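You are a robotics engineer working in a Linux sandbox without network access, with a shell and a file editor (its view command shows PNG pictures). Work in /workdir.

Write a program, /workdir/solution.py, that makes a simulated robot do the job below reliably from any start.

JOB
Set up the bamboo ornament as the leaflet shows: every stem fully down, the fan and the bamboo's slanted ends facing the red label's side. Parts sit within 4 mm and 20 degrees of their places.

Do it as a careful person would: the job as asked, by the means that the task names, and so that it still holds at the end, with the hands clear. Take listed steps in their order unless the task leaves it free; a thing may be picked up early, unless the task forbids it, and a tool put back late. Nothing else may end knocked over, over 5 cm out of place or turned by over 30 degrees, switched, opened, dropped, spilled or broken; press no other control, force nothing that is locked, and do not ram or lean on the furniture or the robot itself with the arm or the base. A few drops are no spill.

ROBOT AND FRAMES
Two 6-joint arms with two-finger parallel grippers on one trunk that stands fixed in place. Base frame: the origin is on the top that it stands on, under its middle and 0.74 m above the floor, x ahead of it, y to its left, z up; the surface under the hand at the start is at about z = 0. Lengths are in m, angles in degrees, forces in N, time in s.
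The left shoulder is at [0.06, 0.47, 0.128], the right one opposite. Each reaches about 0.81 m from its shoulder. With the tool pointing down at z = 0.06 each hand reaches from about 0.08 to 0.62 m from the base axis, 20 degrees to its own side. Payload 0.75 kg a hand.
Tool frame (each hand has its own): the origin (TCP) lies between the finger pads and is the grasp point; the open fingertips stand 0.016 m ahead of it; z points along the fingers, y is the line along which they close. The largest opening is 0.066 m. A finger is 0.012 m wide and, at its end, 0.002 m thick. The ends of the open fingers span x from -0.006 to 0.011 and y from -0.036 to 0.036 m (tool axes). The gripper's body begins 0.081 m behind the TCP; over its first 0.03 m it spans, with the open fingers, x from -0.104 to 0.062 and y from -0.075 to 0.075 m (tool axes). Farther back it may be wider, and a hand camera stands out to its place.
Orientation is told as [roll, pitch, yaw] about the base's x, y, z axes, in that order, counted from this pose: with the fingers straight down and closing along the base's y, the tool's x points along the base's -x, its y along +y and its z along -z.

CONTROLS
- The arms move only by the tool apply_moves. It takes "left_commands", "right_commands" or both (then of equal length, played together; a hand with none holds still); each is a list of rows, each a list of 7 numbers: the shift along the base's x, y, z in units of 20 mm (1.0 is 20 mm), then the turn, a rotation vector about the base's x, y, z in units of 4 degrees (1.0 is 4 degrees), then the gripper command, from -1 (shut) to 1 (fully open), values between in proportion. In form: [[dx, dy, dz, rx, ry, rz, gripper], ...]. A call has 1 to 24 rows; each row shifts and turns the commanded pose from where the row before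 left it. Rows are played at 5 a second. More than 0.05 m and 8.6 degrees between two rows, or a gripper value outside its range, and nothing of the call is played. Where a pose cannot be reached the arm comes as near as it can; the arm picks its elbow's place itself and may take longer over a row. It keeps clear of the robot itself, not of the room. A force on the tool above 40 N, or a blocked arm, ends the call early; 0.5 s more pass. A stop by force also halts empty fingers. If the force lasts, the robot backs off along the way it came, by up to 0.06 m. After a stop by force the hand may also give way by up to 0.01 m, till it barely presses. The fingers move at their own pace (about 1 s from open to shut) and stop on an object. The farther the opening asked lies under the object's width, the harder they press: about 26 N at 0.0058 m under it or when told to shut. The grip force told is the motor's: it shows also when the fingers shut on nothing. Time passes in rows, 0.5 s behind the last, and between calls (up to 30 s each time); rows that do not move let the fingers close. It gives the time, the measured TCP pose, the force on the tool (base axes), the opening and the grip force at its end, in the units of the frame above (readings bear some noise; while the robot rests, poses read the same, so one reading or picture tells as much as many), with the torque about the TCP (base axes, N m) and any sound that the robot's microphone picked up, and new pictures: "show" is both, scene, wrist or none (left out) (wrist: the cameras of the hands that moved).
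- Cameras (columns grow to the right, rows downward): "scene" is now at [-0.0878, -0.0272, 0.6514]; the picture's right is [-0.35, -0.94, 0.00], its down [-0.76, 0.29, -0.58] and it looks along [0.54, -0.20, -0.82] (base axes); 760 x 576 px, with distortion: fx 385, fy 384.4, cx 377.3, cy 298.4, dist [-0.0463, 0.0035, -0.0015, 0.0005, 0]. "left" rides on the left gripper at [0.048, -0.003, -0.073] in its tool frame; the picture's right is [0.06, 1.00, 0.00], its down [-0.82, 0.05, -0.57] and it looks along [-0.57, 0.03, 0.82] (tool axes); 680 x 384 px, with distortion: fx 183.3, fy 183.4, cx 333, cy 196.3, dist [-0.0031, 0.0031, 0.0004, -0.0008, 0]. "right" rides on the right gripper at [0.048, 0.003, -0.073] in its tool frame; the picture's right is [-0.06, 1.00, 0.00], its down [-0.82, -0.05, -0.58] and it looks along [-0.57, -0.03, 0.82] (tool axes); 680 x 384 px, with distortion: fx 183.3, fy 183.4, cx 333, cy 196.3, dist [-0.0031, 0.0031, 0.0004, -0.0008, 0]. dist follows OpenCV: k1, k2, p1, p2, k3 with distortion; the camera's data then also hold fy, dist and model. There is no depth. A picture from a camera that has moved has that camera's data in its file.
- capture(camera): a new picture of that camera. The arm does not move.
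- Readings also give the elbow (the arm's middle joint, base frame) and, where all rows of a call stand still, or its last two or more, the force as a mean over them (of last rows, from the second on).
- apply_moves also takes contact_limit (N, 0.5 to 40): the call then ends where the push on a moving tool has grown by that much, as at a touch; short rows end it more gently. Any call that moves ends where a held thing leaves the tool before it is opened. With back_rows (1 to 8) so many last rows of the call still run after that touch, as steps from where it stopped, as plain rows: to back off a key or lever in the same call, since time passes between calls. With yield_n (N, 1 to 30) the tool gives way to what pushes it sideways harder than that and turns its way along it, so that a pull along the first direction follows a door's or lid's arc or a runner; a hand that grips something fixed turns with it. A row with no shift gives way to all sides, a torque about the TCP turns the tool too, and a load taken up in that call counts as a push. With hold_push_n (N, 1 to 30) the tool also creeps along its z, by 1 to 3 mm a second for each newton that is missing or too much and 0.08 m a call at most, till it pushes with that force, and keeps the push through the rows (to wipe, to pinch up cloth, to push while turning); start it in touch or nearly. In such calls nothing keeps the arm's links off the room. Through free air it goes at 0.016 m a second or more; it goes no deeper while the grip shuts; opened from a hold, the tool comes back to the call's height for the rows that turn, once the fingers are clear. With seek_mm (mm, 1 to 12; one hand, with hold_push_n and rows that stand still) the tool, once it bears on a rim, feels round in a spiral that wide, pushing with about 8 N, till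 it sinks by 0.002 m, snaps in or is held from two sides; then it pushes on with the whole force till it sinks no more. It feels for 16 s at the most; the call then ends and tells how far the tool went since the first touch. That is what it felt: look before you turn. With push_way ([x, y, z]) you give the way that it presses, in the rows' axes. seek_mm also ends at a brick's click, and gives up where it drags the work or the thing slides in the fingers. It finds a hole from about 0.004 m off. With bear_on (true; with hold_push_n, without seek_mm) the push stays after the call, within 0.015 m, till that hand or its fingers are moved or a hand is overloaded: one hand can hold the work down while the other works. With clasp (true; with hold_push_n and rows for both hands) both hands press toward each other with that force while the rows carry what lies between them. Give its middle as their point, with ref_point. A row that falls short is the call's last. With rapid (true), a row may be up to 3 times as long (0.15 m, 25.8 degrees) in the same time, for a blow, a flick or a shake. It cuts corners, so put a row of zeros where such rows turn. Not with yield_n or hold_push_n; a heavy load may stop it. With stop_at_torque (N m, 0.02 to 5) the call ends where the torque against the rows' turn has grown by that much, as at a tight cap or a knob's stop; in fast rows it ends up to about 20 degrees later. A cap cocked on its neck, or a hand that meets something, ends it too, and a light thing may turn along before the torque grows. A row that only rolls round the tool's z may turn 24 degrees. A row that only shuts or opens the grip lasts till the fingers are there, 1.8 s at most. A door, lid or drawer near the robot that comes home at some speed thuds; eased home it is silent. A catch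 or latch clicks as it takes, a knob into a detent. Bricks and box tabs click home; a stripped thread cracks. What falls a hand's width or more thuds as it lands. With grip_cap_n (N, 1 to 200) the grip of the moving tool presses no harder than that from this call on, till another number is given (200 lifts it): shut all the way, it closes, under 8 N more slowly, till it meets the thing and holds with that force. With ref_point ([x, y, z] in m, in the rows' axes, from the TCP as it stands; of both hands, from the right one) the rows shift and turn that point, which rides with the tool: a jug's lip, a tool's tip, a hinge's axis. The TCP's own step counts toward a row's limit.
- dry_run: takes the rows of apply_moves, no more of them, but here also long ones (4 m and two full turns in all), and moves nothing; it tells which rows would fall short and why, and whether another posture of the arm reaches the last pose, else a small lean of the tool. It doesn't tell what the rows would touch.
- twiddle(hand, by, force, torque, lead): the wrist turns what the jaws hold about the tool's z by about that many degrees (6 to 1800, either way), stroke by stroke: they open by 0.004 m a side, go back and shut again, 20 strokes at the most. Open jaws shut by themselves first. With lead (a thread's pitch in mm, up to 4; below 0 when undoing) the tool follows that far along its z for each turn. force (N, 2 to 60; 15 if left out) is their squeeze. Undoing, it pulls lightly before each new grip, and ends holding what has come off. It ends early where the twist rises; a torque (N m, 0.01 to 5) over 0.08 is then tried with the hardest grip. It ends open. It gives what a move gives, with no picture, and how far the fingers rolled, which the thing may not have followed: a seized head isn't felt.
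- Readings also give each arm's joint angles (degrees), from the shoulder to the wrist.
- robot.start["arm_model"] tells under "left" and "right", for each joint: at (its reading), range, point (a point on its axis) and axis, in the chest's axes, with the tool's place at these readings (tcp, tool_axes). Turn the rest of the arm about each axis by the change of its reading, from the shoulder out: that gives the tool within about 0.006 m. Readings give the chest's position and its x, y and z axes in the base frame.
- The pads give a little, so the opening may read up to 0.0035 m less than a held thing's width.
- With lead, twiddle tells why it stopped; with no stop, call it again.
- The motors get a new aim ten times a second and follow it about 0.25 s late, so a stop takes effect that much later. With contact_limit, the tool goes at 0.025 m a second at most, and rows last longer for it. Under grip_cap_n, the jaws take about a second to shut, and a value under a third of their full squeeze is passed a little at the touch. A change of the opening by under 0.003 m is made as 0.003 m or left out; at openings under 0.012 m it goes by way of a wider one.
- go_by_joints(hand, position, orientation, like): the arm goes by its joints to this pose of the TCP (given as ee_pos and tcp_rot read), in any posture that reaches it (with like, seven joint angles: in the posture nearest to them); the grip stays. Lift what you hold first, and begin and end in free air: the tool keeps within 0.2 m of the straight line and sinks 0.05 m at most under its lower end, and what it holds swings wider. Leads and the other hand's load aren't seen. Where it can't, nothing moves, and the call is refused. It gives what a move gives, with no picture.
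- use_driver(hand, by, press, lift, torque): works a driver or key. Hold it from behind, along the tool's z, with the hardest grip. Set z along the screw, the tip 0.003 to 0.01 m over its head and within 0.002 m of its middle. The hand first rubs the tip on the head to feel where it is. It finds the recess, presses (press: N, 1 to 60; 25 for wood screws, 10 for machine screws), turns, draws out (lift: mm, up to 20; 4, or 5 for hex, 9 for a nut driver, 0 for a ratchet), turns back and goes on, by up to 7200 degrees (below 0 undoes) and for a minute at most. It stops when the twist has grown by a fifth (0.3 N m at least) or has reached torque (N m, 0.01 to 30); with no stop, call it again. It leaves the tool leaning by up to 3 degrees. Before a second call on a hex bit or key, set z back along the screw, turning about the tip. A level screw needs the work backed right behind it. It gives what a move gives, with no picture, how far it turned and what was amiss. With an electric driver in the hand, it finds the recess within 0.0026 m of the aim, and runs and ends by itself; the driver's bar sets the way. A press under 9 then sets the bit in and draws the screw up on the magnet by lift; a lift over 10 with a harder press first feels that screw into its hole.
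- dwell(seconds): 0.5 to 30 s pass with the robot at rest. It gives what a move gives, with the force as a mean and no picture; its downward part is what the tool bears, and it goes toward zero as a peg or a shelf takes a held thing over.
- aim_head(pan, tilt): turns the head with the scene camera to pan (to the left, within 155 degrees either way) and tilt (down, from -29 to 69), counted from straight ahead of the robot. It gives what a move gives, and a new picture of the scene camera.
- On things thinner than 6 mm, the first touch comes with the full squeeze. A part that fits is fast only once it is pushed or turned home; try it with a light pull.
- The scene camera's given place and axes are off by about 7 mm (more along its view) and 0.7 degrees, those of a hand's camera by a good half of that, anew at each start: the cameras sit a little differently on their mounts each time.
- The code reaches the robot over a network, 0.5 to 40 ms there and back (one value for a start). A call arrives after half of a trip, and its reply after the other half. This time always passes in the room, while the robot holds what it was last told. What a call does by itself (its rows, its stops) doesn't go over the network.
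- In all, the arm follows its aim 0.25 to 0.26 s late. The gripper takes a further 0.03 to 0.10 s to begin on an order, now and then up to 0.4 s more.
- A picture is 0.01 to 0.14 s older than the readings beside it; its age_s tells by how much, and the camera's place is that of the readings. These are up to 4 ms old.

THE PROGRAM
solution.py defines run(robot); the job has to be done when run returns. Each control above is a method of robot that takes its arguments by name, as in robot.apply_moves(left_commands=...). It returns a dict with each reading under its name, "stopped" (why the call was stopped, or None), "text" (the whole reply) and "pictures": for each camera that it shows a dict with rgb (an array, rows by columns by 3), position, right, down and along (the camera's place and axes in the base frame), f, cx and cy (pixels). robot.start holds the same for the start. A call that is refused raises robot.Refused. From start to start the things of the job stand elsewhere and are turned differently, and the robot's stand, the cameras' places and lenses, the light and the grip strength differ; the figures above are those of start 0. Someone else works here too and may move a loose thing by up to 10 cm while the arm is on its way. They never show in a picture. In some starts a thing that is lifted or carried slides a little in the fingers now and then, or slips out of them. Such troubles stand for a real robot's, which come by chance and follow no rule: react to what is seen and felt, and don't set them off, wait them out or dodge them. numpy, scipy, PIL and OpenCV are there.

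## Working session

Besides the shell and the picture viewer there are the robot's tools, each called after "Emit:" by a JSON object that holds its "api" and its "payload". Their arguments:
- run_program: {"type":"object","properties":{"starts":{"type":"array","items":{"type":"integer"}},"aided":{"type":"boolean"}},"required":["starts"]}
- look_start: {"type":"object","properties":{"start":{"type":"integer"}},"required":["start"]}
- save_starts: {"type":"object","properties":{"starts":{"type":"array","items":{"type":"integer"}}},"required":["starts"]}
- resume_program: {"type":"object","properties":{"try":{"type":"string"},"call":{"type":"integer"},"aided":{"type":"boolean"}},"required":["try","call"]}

Start 0 reads:
time: 0.0
left_ee_pos: [0.3963, 0.4692, 0.2849]
left_tcp_rot: [0.1, 1.1, -0.5]
left_wrist_force: [-0.4, -0.9, -0.4]
left_ft_torque: [0.01, 0.01, -0.01]
left_gripper_width: 0.0659
left_grasp_force: 0.0
left_joint angles: [0.2, -2.7, 0.0, 82.3, -0.1, 101.6, -0.4]
left_elbow: [0.1049, 0.4701, 0.431]
right_ee_pos: [0.3036, -0.4014, 0.2919]
right_tcp_rot: [-0.2, 0.9, 0.2]
right_wrist_force: [-0.5, 0.6, 0.6]
right_ft_torque: [0.03, 0.02, 0.0]
right_gripper_width: 0.0659
right_grasp_force: 0.0
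right_joint angles: [15.7, -18.3, 0.0, 96.7, 0.0, 102.5, 15.5]
right_elbow: [0.024, -0.4799, 0.4321]
chest position: [0.0001, -0.0001, 0.1278]
chest axes: [[1.0, -0.0002, 0.0], [0.0002, 1.0, 0.0], [0.0, 0.0, 1.0]]
head pan, tilt: [-20.7, 54.7]
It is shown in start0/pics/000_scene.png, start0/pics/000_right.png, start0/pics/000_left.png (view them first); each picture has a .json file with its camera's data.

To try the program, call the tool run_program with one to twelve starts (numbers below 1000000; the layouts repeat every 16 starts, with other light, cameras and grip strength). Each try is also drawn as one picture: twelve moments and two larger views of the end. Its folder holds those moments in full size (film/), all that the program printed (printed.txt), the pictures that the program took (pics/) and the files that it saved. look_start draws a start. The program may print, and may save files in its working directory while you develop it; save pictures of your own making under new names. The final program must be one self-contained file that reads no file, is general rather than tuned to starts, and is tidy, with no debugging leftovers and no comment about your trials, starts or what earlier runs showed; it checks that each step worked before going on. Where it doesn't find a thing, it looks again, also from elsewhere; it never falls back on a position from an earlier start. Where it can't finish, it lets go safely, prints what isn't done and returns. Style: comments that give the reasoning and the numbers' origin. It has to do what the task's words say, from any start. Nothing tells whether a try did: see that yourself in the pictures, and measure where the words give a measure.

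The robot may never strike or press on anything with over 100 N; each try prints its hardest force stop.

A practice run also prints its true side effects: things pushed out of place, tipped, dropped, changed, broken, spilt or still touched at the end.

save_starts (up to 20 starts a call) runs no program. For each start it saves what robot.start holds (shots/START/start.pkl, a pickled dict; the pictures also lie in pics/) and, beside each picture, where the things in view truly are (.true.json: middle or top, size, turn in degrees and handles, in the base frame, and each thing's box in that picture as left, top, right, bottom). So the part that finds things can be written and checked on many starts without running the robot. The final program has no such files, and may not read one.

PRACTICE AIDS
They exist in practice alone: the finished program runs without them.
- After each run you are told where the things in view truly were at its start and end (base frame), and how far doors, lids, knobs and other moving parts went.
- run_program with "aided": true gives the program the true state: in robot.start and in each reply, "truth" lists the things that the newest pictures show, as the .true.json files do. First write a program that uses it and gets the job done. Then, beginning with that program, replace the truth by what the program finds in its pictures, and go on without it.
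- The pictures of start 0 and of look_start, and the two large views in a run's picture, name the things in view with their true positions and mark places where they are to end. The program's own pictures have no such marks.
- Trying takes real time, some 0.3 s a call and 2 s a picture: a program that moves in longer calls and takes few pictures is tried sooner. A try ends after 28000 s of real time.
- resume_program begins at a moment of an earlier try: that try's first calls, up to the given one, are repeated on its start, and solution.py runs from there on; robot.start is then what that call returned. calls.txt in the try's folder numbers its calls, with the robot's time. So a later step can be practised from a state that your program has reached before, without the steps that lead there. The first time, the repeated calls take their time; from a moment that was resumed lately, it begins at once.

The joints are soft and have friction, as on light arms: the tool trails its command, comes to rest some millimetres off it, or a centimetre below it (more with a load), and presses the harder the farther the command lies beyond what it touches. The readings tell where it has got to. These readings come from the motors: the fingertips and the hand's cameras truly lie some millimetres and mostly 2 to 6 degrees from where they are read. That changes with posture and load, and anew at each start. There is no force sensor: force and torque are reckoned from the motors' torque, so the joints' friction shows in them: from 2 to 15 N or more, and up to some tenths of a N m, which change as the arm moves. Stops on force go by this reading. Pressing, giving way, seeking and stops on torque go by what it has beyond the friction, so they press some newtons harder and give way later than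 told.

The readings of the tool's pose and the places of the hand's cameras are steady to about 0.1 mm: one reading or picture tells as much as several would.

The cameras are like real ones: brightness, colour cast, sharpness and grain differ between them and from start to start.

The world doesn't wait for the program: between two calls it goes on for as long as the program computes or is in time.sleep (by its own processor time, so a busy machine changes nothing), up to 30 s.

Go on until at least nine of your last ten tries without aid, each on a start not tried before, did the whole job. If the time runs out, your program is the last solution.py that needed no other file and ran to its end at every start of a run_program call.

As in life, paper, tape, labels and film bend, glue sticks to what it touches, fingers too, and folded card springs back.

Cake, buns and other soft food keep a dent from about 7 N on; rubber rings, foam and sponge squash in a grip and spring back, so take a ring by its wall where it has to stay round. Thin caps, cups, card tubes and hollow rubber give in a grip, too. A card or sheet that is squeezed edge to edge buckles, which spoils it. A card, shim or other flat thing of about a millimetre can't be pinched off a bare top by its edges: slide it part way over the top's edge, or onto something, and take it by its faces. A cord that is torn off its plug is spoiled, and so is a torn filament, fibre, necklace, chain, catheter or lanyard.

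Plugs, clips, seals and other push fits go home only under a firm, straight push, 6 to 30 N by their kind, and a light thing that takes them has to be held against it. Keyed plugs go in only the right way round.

```bash
cd /workdir; ls -laR . | head -50; for f in start0/pics/*.json; do echo $f; cat $f; echo; done; nproc; free -g; python3 -c "import cv2, scipy, numpy; print(cv2.__version__, scipy.__version__, numpy.__version__)"; pip list 2>/dev/null
```

```text
.:
total 16
drwxr-xr-x  4 agent agent 4096 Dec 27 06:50 .
drwxr-xr-x 22 root  root  4096 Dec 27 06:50 ..
drwxr-xr-x  2 agent agent 4096 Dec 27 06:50 pics
drwxr-xr-x  3 agent agent 4096 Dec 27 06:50 start0

./pics:
total 8
drwxr-xr-x 2 agent agent 4096 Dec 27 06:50 .
drwxr-xr-x 4 agent agent 4096 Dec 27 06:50 ..

./start0:
total 12
drwxr-xr-x 3 agent agent 4096 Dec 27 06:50 .
drwxr-xr-x 4 agent agent 4096 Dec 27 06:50 ..
drwxr-xr-x 2 agent agent 4096 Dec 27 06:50 pics

./start0/pics:
total 1408
drwxr-xr-x 2 agent agent   4096 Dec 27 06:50 .
drwxr-xr-x 3 agent agent   4096 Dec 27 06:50 ..
-rw-r--r-- 1 agent agent    276 Jan  1  1970 000_left.json
-rw-r--r-- 1 agent agent 366024 Jan  1  1970 000_left.png
-rw-r--r-- 1 agent agent    280 Jan  1  1970 000_right.json
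-rw-r--r-- 1 agent agent 388789 Jan  1  1970 000_right.png
-rw-r--r-- 1 agent agent    279 Jan  1  1970 000_scene.json
-rw-r--r-- 1 agent agent 660406 Jan  1  1970 000_scene.png
start0/pics/000_left.json
{"position": [0.3491, 0.4681, 0.3577], "right": [-0.0505, 0.9987, 0.0041], "down": [0.8288, 0.0396, 0.558], "along": [0.5572, 0.0316, -0.8298], "f": 183.3, "cx": 333.0, "cy": 196.3, "fy": 183.4, "dist": [-0.0031, 0.0031, 0.0004, -0.0008, 0], "model": "radial", "age_s": 0.026}
start0/pics/000_right.json
{"position": [0.2575, -0.3992, 0.3655], "right": [0.0575, 0.9983, -0.0039], "down": [0.8261, -0.0454, 0.5617], "along": [0.5606, -0.0355, -0.8273], "f": 183.3, "cx": 333.0, "cy": 196.3, "fy": 183.4, "dist": [-0.0031, 0.0031, 0.0004, -0.0008, 0], "model": "radial", "age_s": 0.027}
start0/pics/000_scene.json
{"position": [-0.0878, -0.0272, 0.6514], "right": [-0.3531, -0.9356, 0.0], "down": [-0.7632, 0.288, -0.5784], "along": [0.5411, -0.2042, -0.8158], "f": 385.0, "cx": 377.3, "cy": 298.4, "fy": 384.4, "dist": [-0.0463, 0.0035, -0.0015, 0.0005, 0], "model": "radial", "age_s": 0.031}
2
               total        used        free      shared  buff/cache   available
Mem:               3           0           3           0           0           3
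Swap:              0           0           0
4.12.0 1.16.1 2.3.5
```

View /workdir/start0/pics/000_scene.png

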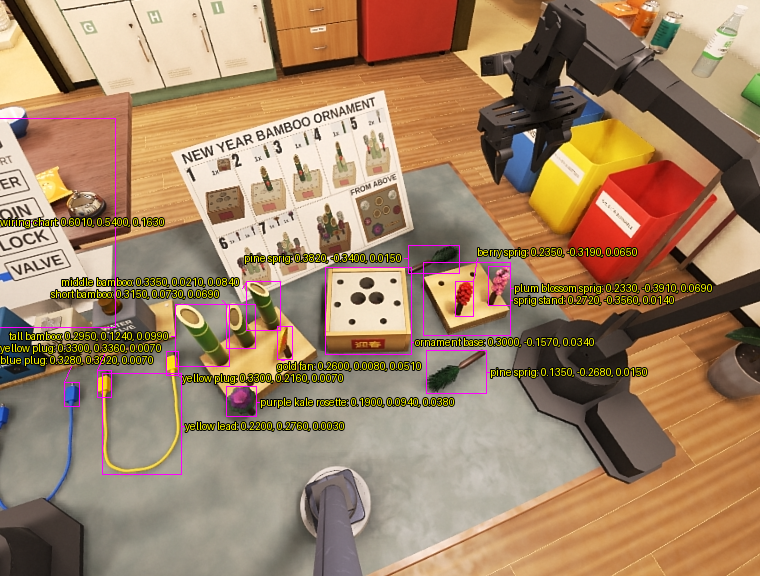

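View /workdir/start0/pics/000_right.png

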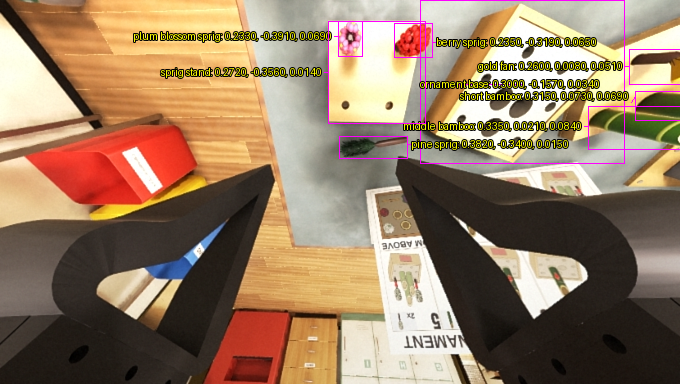

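View /workdir/start0/pics/000_left.png

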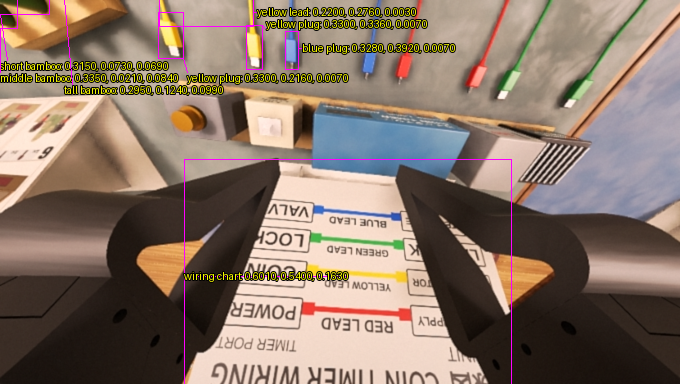

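Emit:
{"api": "save_starts", "payload": {"starts": [0,1,2,3,4,5,6,7,8,9,10,11,12,13,14,15]}}

```text
shots/0: start.pkl, pics/000_scene.true.json, pics/000_right.true.json, pics/000_left.true.json
shots/1: start.pkl, pics/000_scene.true.json, pics/000_right.true.json, pics/000_left.true.json
shots/2: start.pkl, pics/000_scene.true.json, pics/000_right.true.json, pics/000_left.true.json
shots/3: start.pkl, pics/000_scene.true.json, pics/000_right.true.json, pics/000_left.true.json
shots/4: start.pkl, pics/000_scene.true.json, pics/000_right.true.json, pics/000_left.true.json
shots/5: start.pkl, pics/000_scene.true.json, pics/000_right.true.json, pics/000_left.true.json
shots/6: start.pkl, pics/000_scene.true.json, pics/000_right.true.json, pics/000_left.true.json
shots/7: start.pkl, pics/000_scene.true.json, pics/000_right.true.json, pics/000_left.true.json
shots/8: start.pkl, pics/000_scene.true.json, pics/000_right.true.json, pics/000_left.true.json
shots/9: start.pkl, pics/000_scene.true.json, pics/000_right.true.json, pics/000_left.true.json
shots/10: start.pkl, pics/000_scene.true.json, pics/000_right.true.json, pics/000_left.true.json
shots/11: start.pkl, pics/000_scene.true.json, pics/000_right.true.json, pics/000_left.true.json
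shots/12: start.pkl, pics/000_scene.true.json, pics/000_right.true.json, pics/000_left.true.json
shots/13: start.pkl, pics/000_scene.true.json, pics/000_right.true.json, pics/000_left.true.json
shots/14: start.pkl, pics/000_scene.true.json, pics/000_right.true.json, pics/000_left.true.json
shots/15: start.pkl, pics/000_scene.true.json, pics/000_right.true.json, pics/000_left.true.json
```

```bash
cd /workdir; ls -la shots/0 shots/0/pics; cat shots/0/pics/000_scene.true.json; echo; python3 -c "
import pickle
d=pickle.load(open('shots/0/start.pkl','rb'))
for k,v in d.items():
    if k=='pictures':
        for c,p in v.items(): print(c,{a:(b if a!='rgb' else b.shape) for a,b in p.items()})
    else: print(k,repr(v))
"
```

```text
shots/0:
total 2832
drwxr-xr-x  3 agent agent    4096 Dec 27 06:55 .
drwxr-xr-x 18 agent agent    4096 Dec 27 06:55 ..
drwxr-xr-x  2 agent agent    4096 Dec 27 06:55 pics
-rw-r--r--  1 agent agent 2885051 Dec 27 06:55 start.pkl

shots/0/pics:
total 1420
drwxr-xr-x 2 agent agent   4096 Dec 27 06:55 .
drwxr-xr-x 3 agent agent   4096 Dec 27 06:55 ..
-rw-r--r-- 1 agent agent    276 Jan  1  1970 000_left.json
-rw-r--r-- 1 agent agent 363312 Jan  1  1970 000_left.png
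-rw-r--r-- 1 agent agent   2568 Jan  1  1970 000_left.true.json
-rw-r--r-- 1 agent agent    280 Jan  1  1970 000_right.json
-rw-r--r-- 1 agent agent 396237 Jan  1  1970 000_right.png
-rw-r--r-- 1 agent agent   2575 Jan  1  1970 000_right.true.json
-rw-r--r-- 1 agent agent    279 Jan  1  1970 000_scene.json
-rw-r--r-- 1 agent agent 659265 Jan  1  1970 000_scene.png
-rw-r--r-- 1 agent agent   2814 Jan  1  1970 000_scene.true.json
{"time_s": 0.0, "things": [{"name": "ornament base", "centre": [0.3, -0.157, 0.034], "size": [0.15, 0.15, 0.068], "yaw": -109.0, "tilt": 0, "foot_top_z": [0.0, 0.068], "box": [325, 267, 411, 354]}, {"name": "short bamboo", "centre": [0.315, 0.073, 0.069], "size": [0.028, 0.028, 0.125], "yaw": -118.0, "tilt": 0, "foot_top_z": [0.006, 0.131], "box": [226, 304, 255, 348]}, {"name": "middle bamboo", "centre": [0.335, 0.021, 0.084], "size": [0.028, 0.028, 0.155], "yaw": 2.0, "tilt": 0, "foot_top_z": [0.006, 0.161], "box": [246, 281, 280, 330]}, {"name": "tall bamboo", "centre": [0.295, 0.124, 0.099], "size": [0.028, 0.028, 0.185], "yaw": -33.0, "tilt": 0, "foot_top_z": [0.006, 0.191], "box": [175, 304, 229, 366]}, {"name": "pine sprig", "centre": [0.382, -0.34, 0.015], "size": [0.03, 0.03, 0.128], "yaw": 10.0, "tilt": 90, "foot_top_z": [0.0, 0.03], "box": [408, 245, 459, 273]}, {"name": "pine sprig", "centre": [0.135, -0.268, 0.015], "size": [0.03, 0.03, 0.128], "yaw": -168.0, "tilt": 90, "foot_top_z": [0.0, 0.03], "box": [426, 350, 486, 393]}, {"name": "plum blossom sprig", "centre": [0.233, -0.391, 0.069], "size": [0.025, 0.025, 0.125], "yaw": -92.0, "tilt": 0, "foot_top_z": [0.006, 0.131], "box": [488, 266, 510, 305]}, {"name": "berry sprig", "centre": [0.235, -0.319, 0.065], "size": [0.027, 0.027, 0.117], "yaw": -92.0, "tilt": 0, "foot_top_z": [0.006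, 0.123], "box": [455, 281, 473, 316]}, {"name": "purple kale rosette", "centre": [0.19, 0.094, 0.038], "size": [0.042, 0.042, 0.076], "yaw": -163.0, "tilt": 0, "foot_top_z": [0.0, 0.076], "box": [226, 386, 256, 416]}, {"name": "gold fan", "centre": [0.26, 0.008, 0.051], "size": [0.054, 0.012, 0.09], "yaw": -28.0, "tilt": 0, "foot_top_z": [0.006, 0.096], "box": [277, 326, 292, 359]}, {"name": "wiring chart", "centre": [0.601, 0.54, 0.163], "size": [0.42, 0.178, 0.325], "yaw": -90.0, "tilt": 0, "foot_top_z": [0.0, 0.325], "box": [-25, 118, 115, 327]}, {"name": "sprig stand", "centre": [0.272, -0.356, 0.014], "size": [0.128, 0.128, 0.028], "yaw": -92.0, "tilt": 0, "foot_top_z": [0.0, 0.028], "box": [423, 262, 510, 335]}, {"name": "blue plug", "centre": [0.328, 0.392, 0.007], "size": [0.016, 0.014, 0.046], "yaw": -90.0, "tilt": 90, "foot_top_z": [0.0, 0.014], "box": [64, 382, 79, 406]}, {"name": "yellow plug", "centre": [0.33, 0.336, 0.007], "size": [0.016, 0.014, 0.05], "yaw": -90.0, "tilt": 90, "foot_top_z": [0.0, 0.014], "box": [97, 370, 111, 397]}, {"name": "yellow plug", "centre": [0.33, 0.216, 0.007], "size": [0.016, 0.014, 0.05], "yaw": -90.0, "tilt": 90, "foot_top_z": [0.0, 0.014], "box": [166, 351, 178, 375]}, {"name": "yellow lead", "centre": [0.22, 0.276, 0.003], "corners": [[0.307, 0.216, 0.007], [0.307, 0.336, 0.007], [0.179, 0.327, 0.002], [0.169, 0.236, 0.002]], "top_z": 0.007, "box": [102, 373, 181, 474]}]}
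stopped None
text 'time: 0.0\nleft_ee_pos: [0.3963, 0.4692, 0.2849]\nleft_tcp_rot: [0.1, 1.1, -0.5]\nleft_wrist_force: [-0.4, -0.9, -0.4]\nleft_ft_torque: [0.01, 0.01, -0.01]\nleft_gripper_width: 0.0659\nleft_grasp_force: 0.0\nleft_joint angles: [0.2, -2.7, 0.0, 82.3, -0.1, 101.6, -0.4]\nleft_elbow: [0.1049, 0.4701, 0.431]\nright_ee_pos: [0.3036, -0.4014, 0.2919]\nright_tcp_rot: [-0.2, 0.9, 0.2]\nright_wrist_force: [-0.5, 0.6, 0.6]\nright_ft_torque: [0.03, 0.02, 0.0]\nright_gripper_width: 0.0659\nright_grasp_force: 0.0\nright_joint angles: [15.7, -18.3, 0.0, 96.7, 0.0, 102.5, 15.5]\nright_elbow: [0.024, -0.4799, 0.4321]\nchest position: [0.0001, -0.0001, 0.1278]\nchest axes: [[1.0, -0.0002, 0.0], [0.0002, 1.0, 0.0], [0.0, 0.0, 1.0]]\nhead pan, tilt: [-20.7, 54.7]'
time 0.0
left_ee_pos [0.3963, 0.4692, 0.2849]
left_tcp_rot [0.1, 1.1, -0.5]
left_wrist_force [-0.4, -0.9, -0.4]
left_ft_torque [0.01, 0.01, -0.01]
left_gripper_width 0.0659
left_grasp_force 0.0
left_joint angles [0.2, -2.7, 0.0, 82.3, -0.1, 101.6, -0.4]
left_elbow [0.1049, 0.4701, 0.431]
right_ee_pos [0.3036, -0.4014, 0.2919]
right_tcp_rot [-0.2, 0.9, 0.2]
right_wrist_force [-0.5, 0.6, 0.6]
right_ft_torque [0.03, 0.02, 0.0]
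right_gripper_width 0.0659
right_grasp_force 0.0
right_joint angles [15.7, -18.3, 0.0, 96.7, 0.0, 102.5, 15.5]
right_elbow [0.024, -0.4799, 0.4321]
chest position [0.0001, -0.0001, 0.1278]
chest axes [[1.0, -0.0002, 0.0], [0.0002, 1.0, 0.0], [0.0, 0.0, 1.0]]
head pan, tilt [-20.7, 54.7]
scene {'position': array([-0.0878, -0.0272,  0.6514]), 'right': array([-0.3531, -0.9356,  0.    ]), 'down': array([-0.7632,  0.288 , -0.5784]), 'along': array([ 0.5411, -0.2042, -0.8158]), 'f': 385.0, 'cx': 377.3, 'cy': 298.4, 'fy': 384.4, 'dist': array([-0.0463,  0.0035, -0.0015,  0.0005,  0.    ]), 'model': 'radial', 'age_s': 0.031, 'rgb': (576, 760, 3)}
right {'position': array([ 0.2575, -0.3992,  0.3655]), 'right': array([ 0.0575,  0.9983, -0.0039]), 'down': array([ 0.8261, -0.0454,  0.5617]), 'along': array([ 0.5606, -0.0355, -0.8273]), 'f': 183.3, 'cx': 333.0, 'cy': 196.3, 'fy': 183.4, 'dist': array([-0.0031,  0.0031,  0.0004, -0.0008,  0.    ]), 'model': 'radial', 'age_s': 0.027, 'rgb': (384, 680, 3)}
left {'position': array([0.3491, 0.4681, 0.3577]), 'right': array([-0.0505,  0.9987,  0.0041]), 'down': array([0.8288, 0.0396, 0.558 ]), 'along': array([ 0.5572,  0.0316, -0.8298]), 'f': 183.3, 'cx': 333.0, 'cy': 196.3, 'fy': 183.4, 'dist': array([-0.0031,  0.0031,  0.0004, -0.0008,  0.    ]), 'model': 'radial', 'age_s': 0.026, 'rgb': (384, 680, 3)}
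arm_model {'left': {'at': [0.19, -2.73, 0.0, 82.32, -0.14, 101.6, -0.37], 'range': [[-175.0, 175.0], [-104.0, 70.0], [0.0, 0.0], [2.0, 178.0], [-175.0, 175.0], [-105.0, 126.0], [-175.0, 175.0]], 'point': [[0.06, 0.47, -0.048], [0.06, 0.47, 0.0], [0.06, 0.47, 0.0], [0.1052, 0.4699, 0.3025], [0.3019, 0.4692, 0.3387], [0.4002, 0.4689, 0.3567], [0.3981, 0.4691, 0.252]], 'axis': [[0.0, 0.0, -1.0], [0.0032, 1.0, 0.0], [0.0, 0.0, 0.0], [0.0032, 1.0, 0.0], [-0.9835, 0.0032, -0.1807], [0.0028, 1.0, 0.0023], [0.0208, -0.0024, 0.9998]], 'slides': [False, False, False, False, False, False, False], 'tcp': [0.3962, 0.4694, 0.157], 'tool_axes': [[-0.9998, 0.0084, 0.02], [0.0084, 1.0, 0.0022], [-0.02, 0.0024, -0.9998]]}, 'right': {'at': [15.7, -18.26, 0.0, 96.72, 0.03, 102.5, 15.46], 'range': [[-175.0, 175.0], [-104.0, 70.0], [0.0, 0.0], [2.0, 178.0], [-175.0, 175.0], [-105.0, 126.0], [-175.0, 175.0]], 'point': [[0.06, -0.47, -0.048], [0.06, -0.47, 0.0], [0.06, -0.47, 0.0], [0.0239, -0.4801, 0.3036], [0.2126, -0.4271, 0.3436], [0.3069, -0.4006, 0.3636], [0.3052, -0.401, 0.2589]], 'axis': [[0.0, 0.0, 1.0], [-0.2705, 0.9627, 0.0], [0.0, 0.0, 0.0], [-0.2705, 0.9627, 0.0], [0.9432, 0.2651, 0.2001], [-0.2706, 0.9627, 0.0006], [-0.0163, -0.004, -0.9999]], 'slides': [False, False, False, False, False, False, False], 'tcp': [0.3037, -0.4014, 0.1639], 'tool_axes': [[-0.9999, -0.0035, 0.0155], [-0.0036, 1.0, -0.0039], [-0.0155, -0.004, -0.9999]]}}
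```

```bash
cd /workdir; mkdir -p v; python3 -c "
import cv2,numpy as np
for g in range(4):
    ims=[cv2.imread(f'shots/{i}/pics/000_scene.png') for i in range(4*g,4*g+4)]
    for i,im in enumerate(ims): cv2.putText(im,str(4*g+i),(5,25),0,1,(255,0,255),2)
    cv2.imwrite(f'v/m{g}.png',np.vstack([np.hstack(ims[:2]),np.hstack(ims[2:])]))
"
```

```text
(no output)
```

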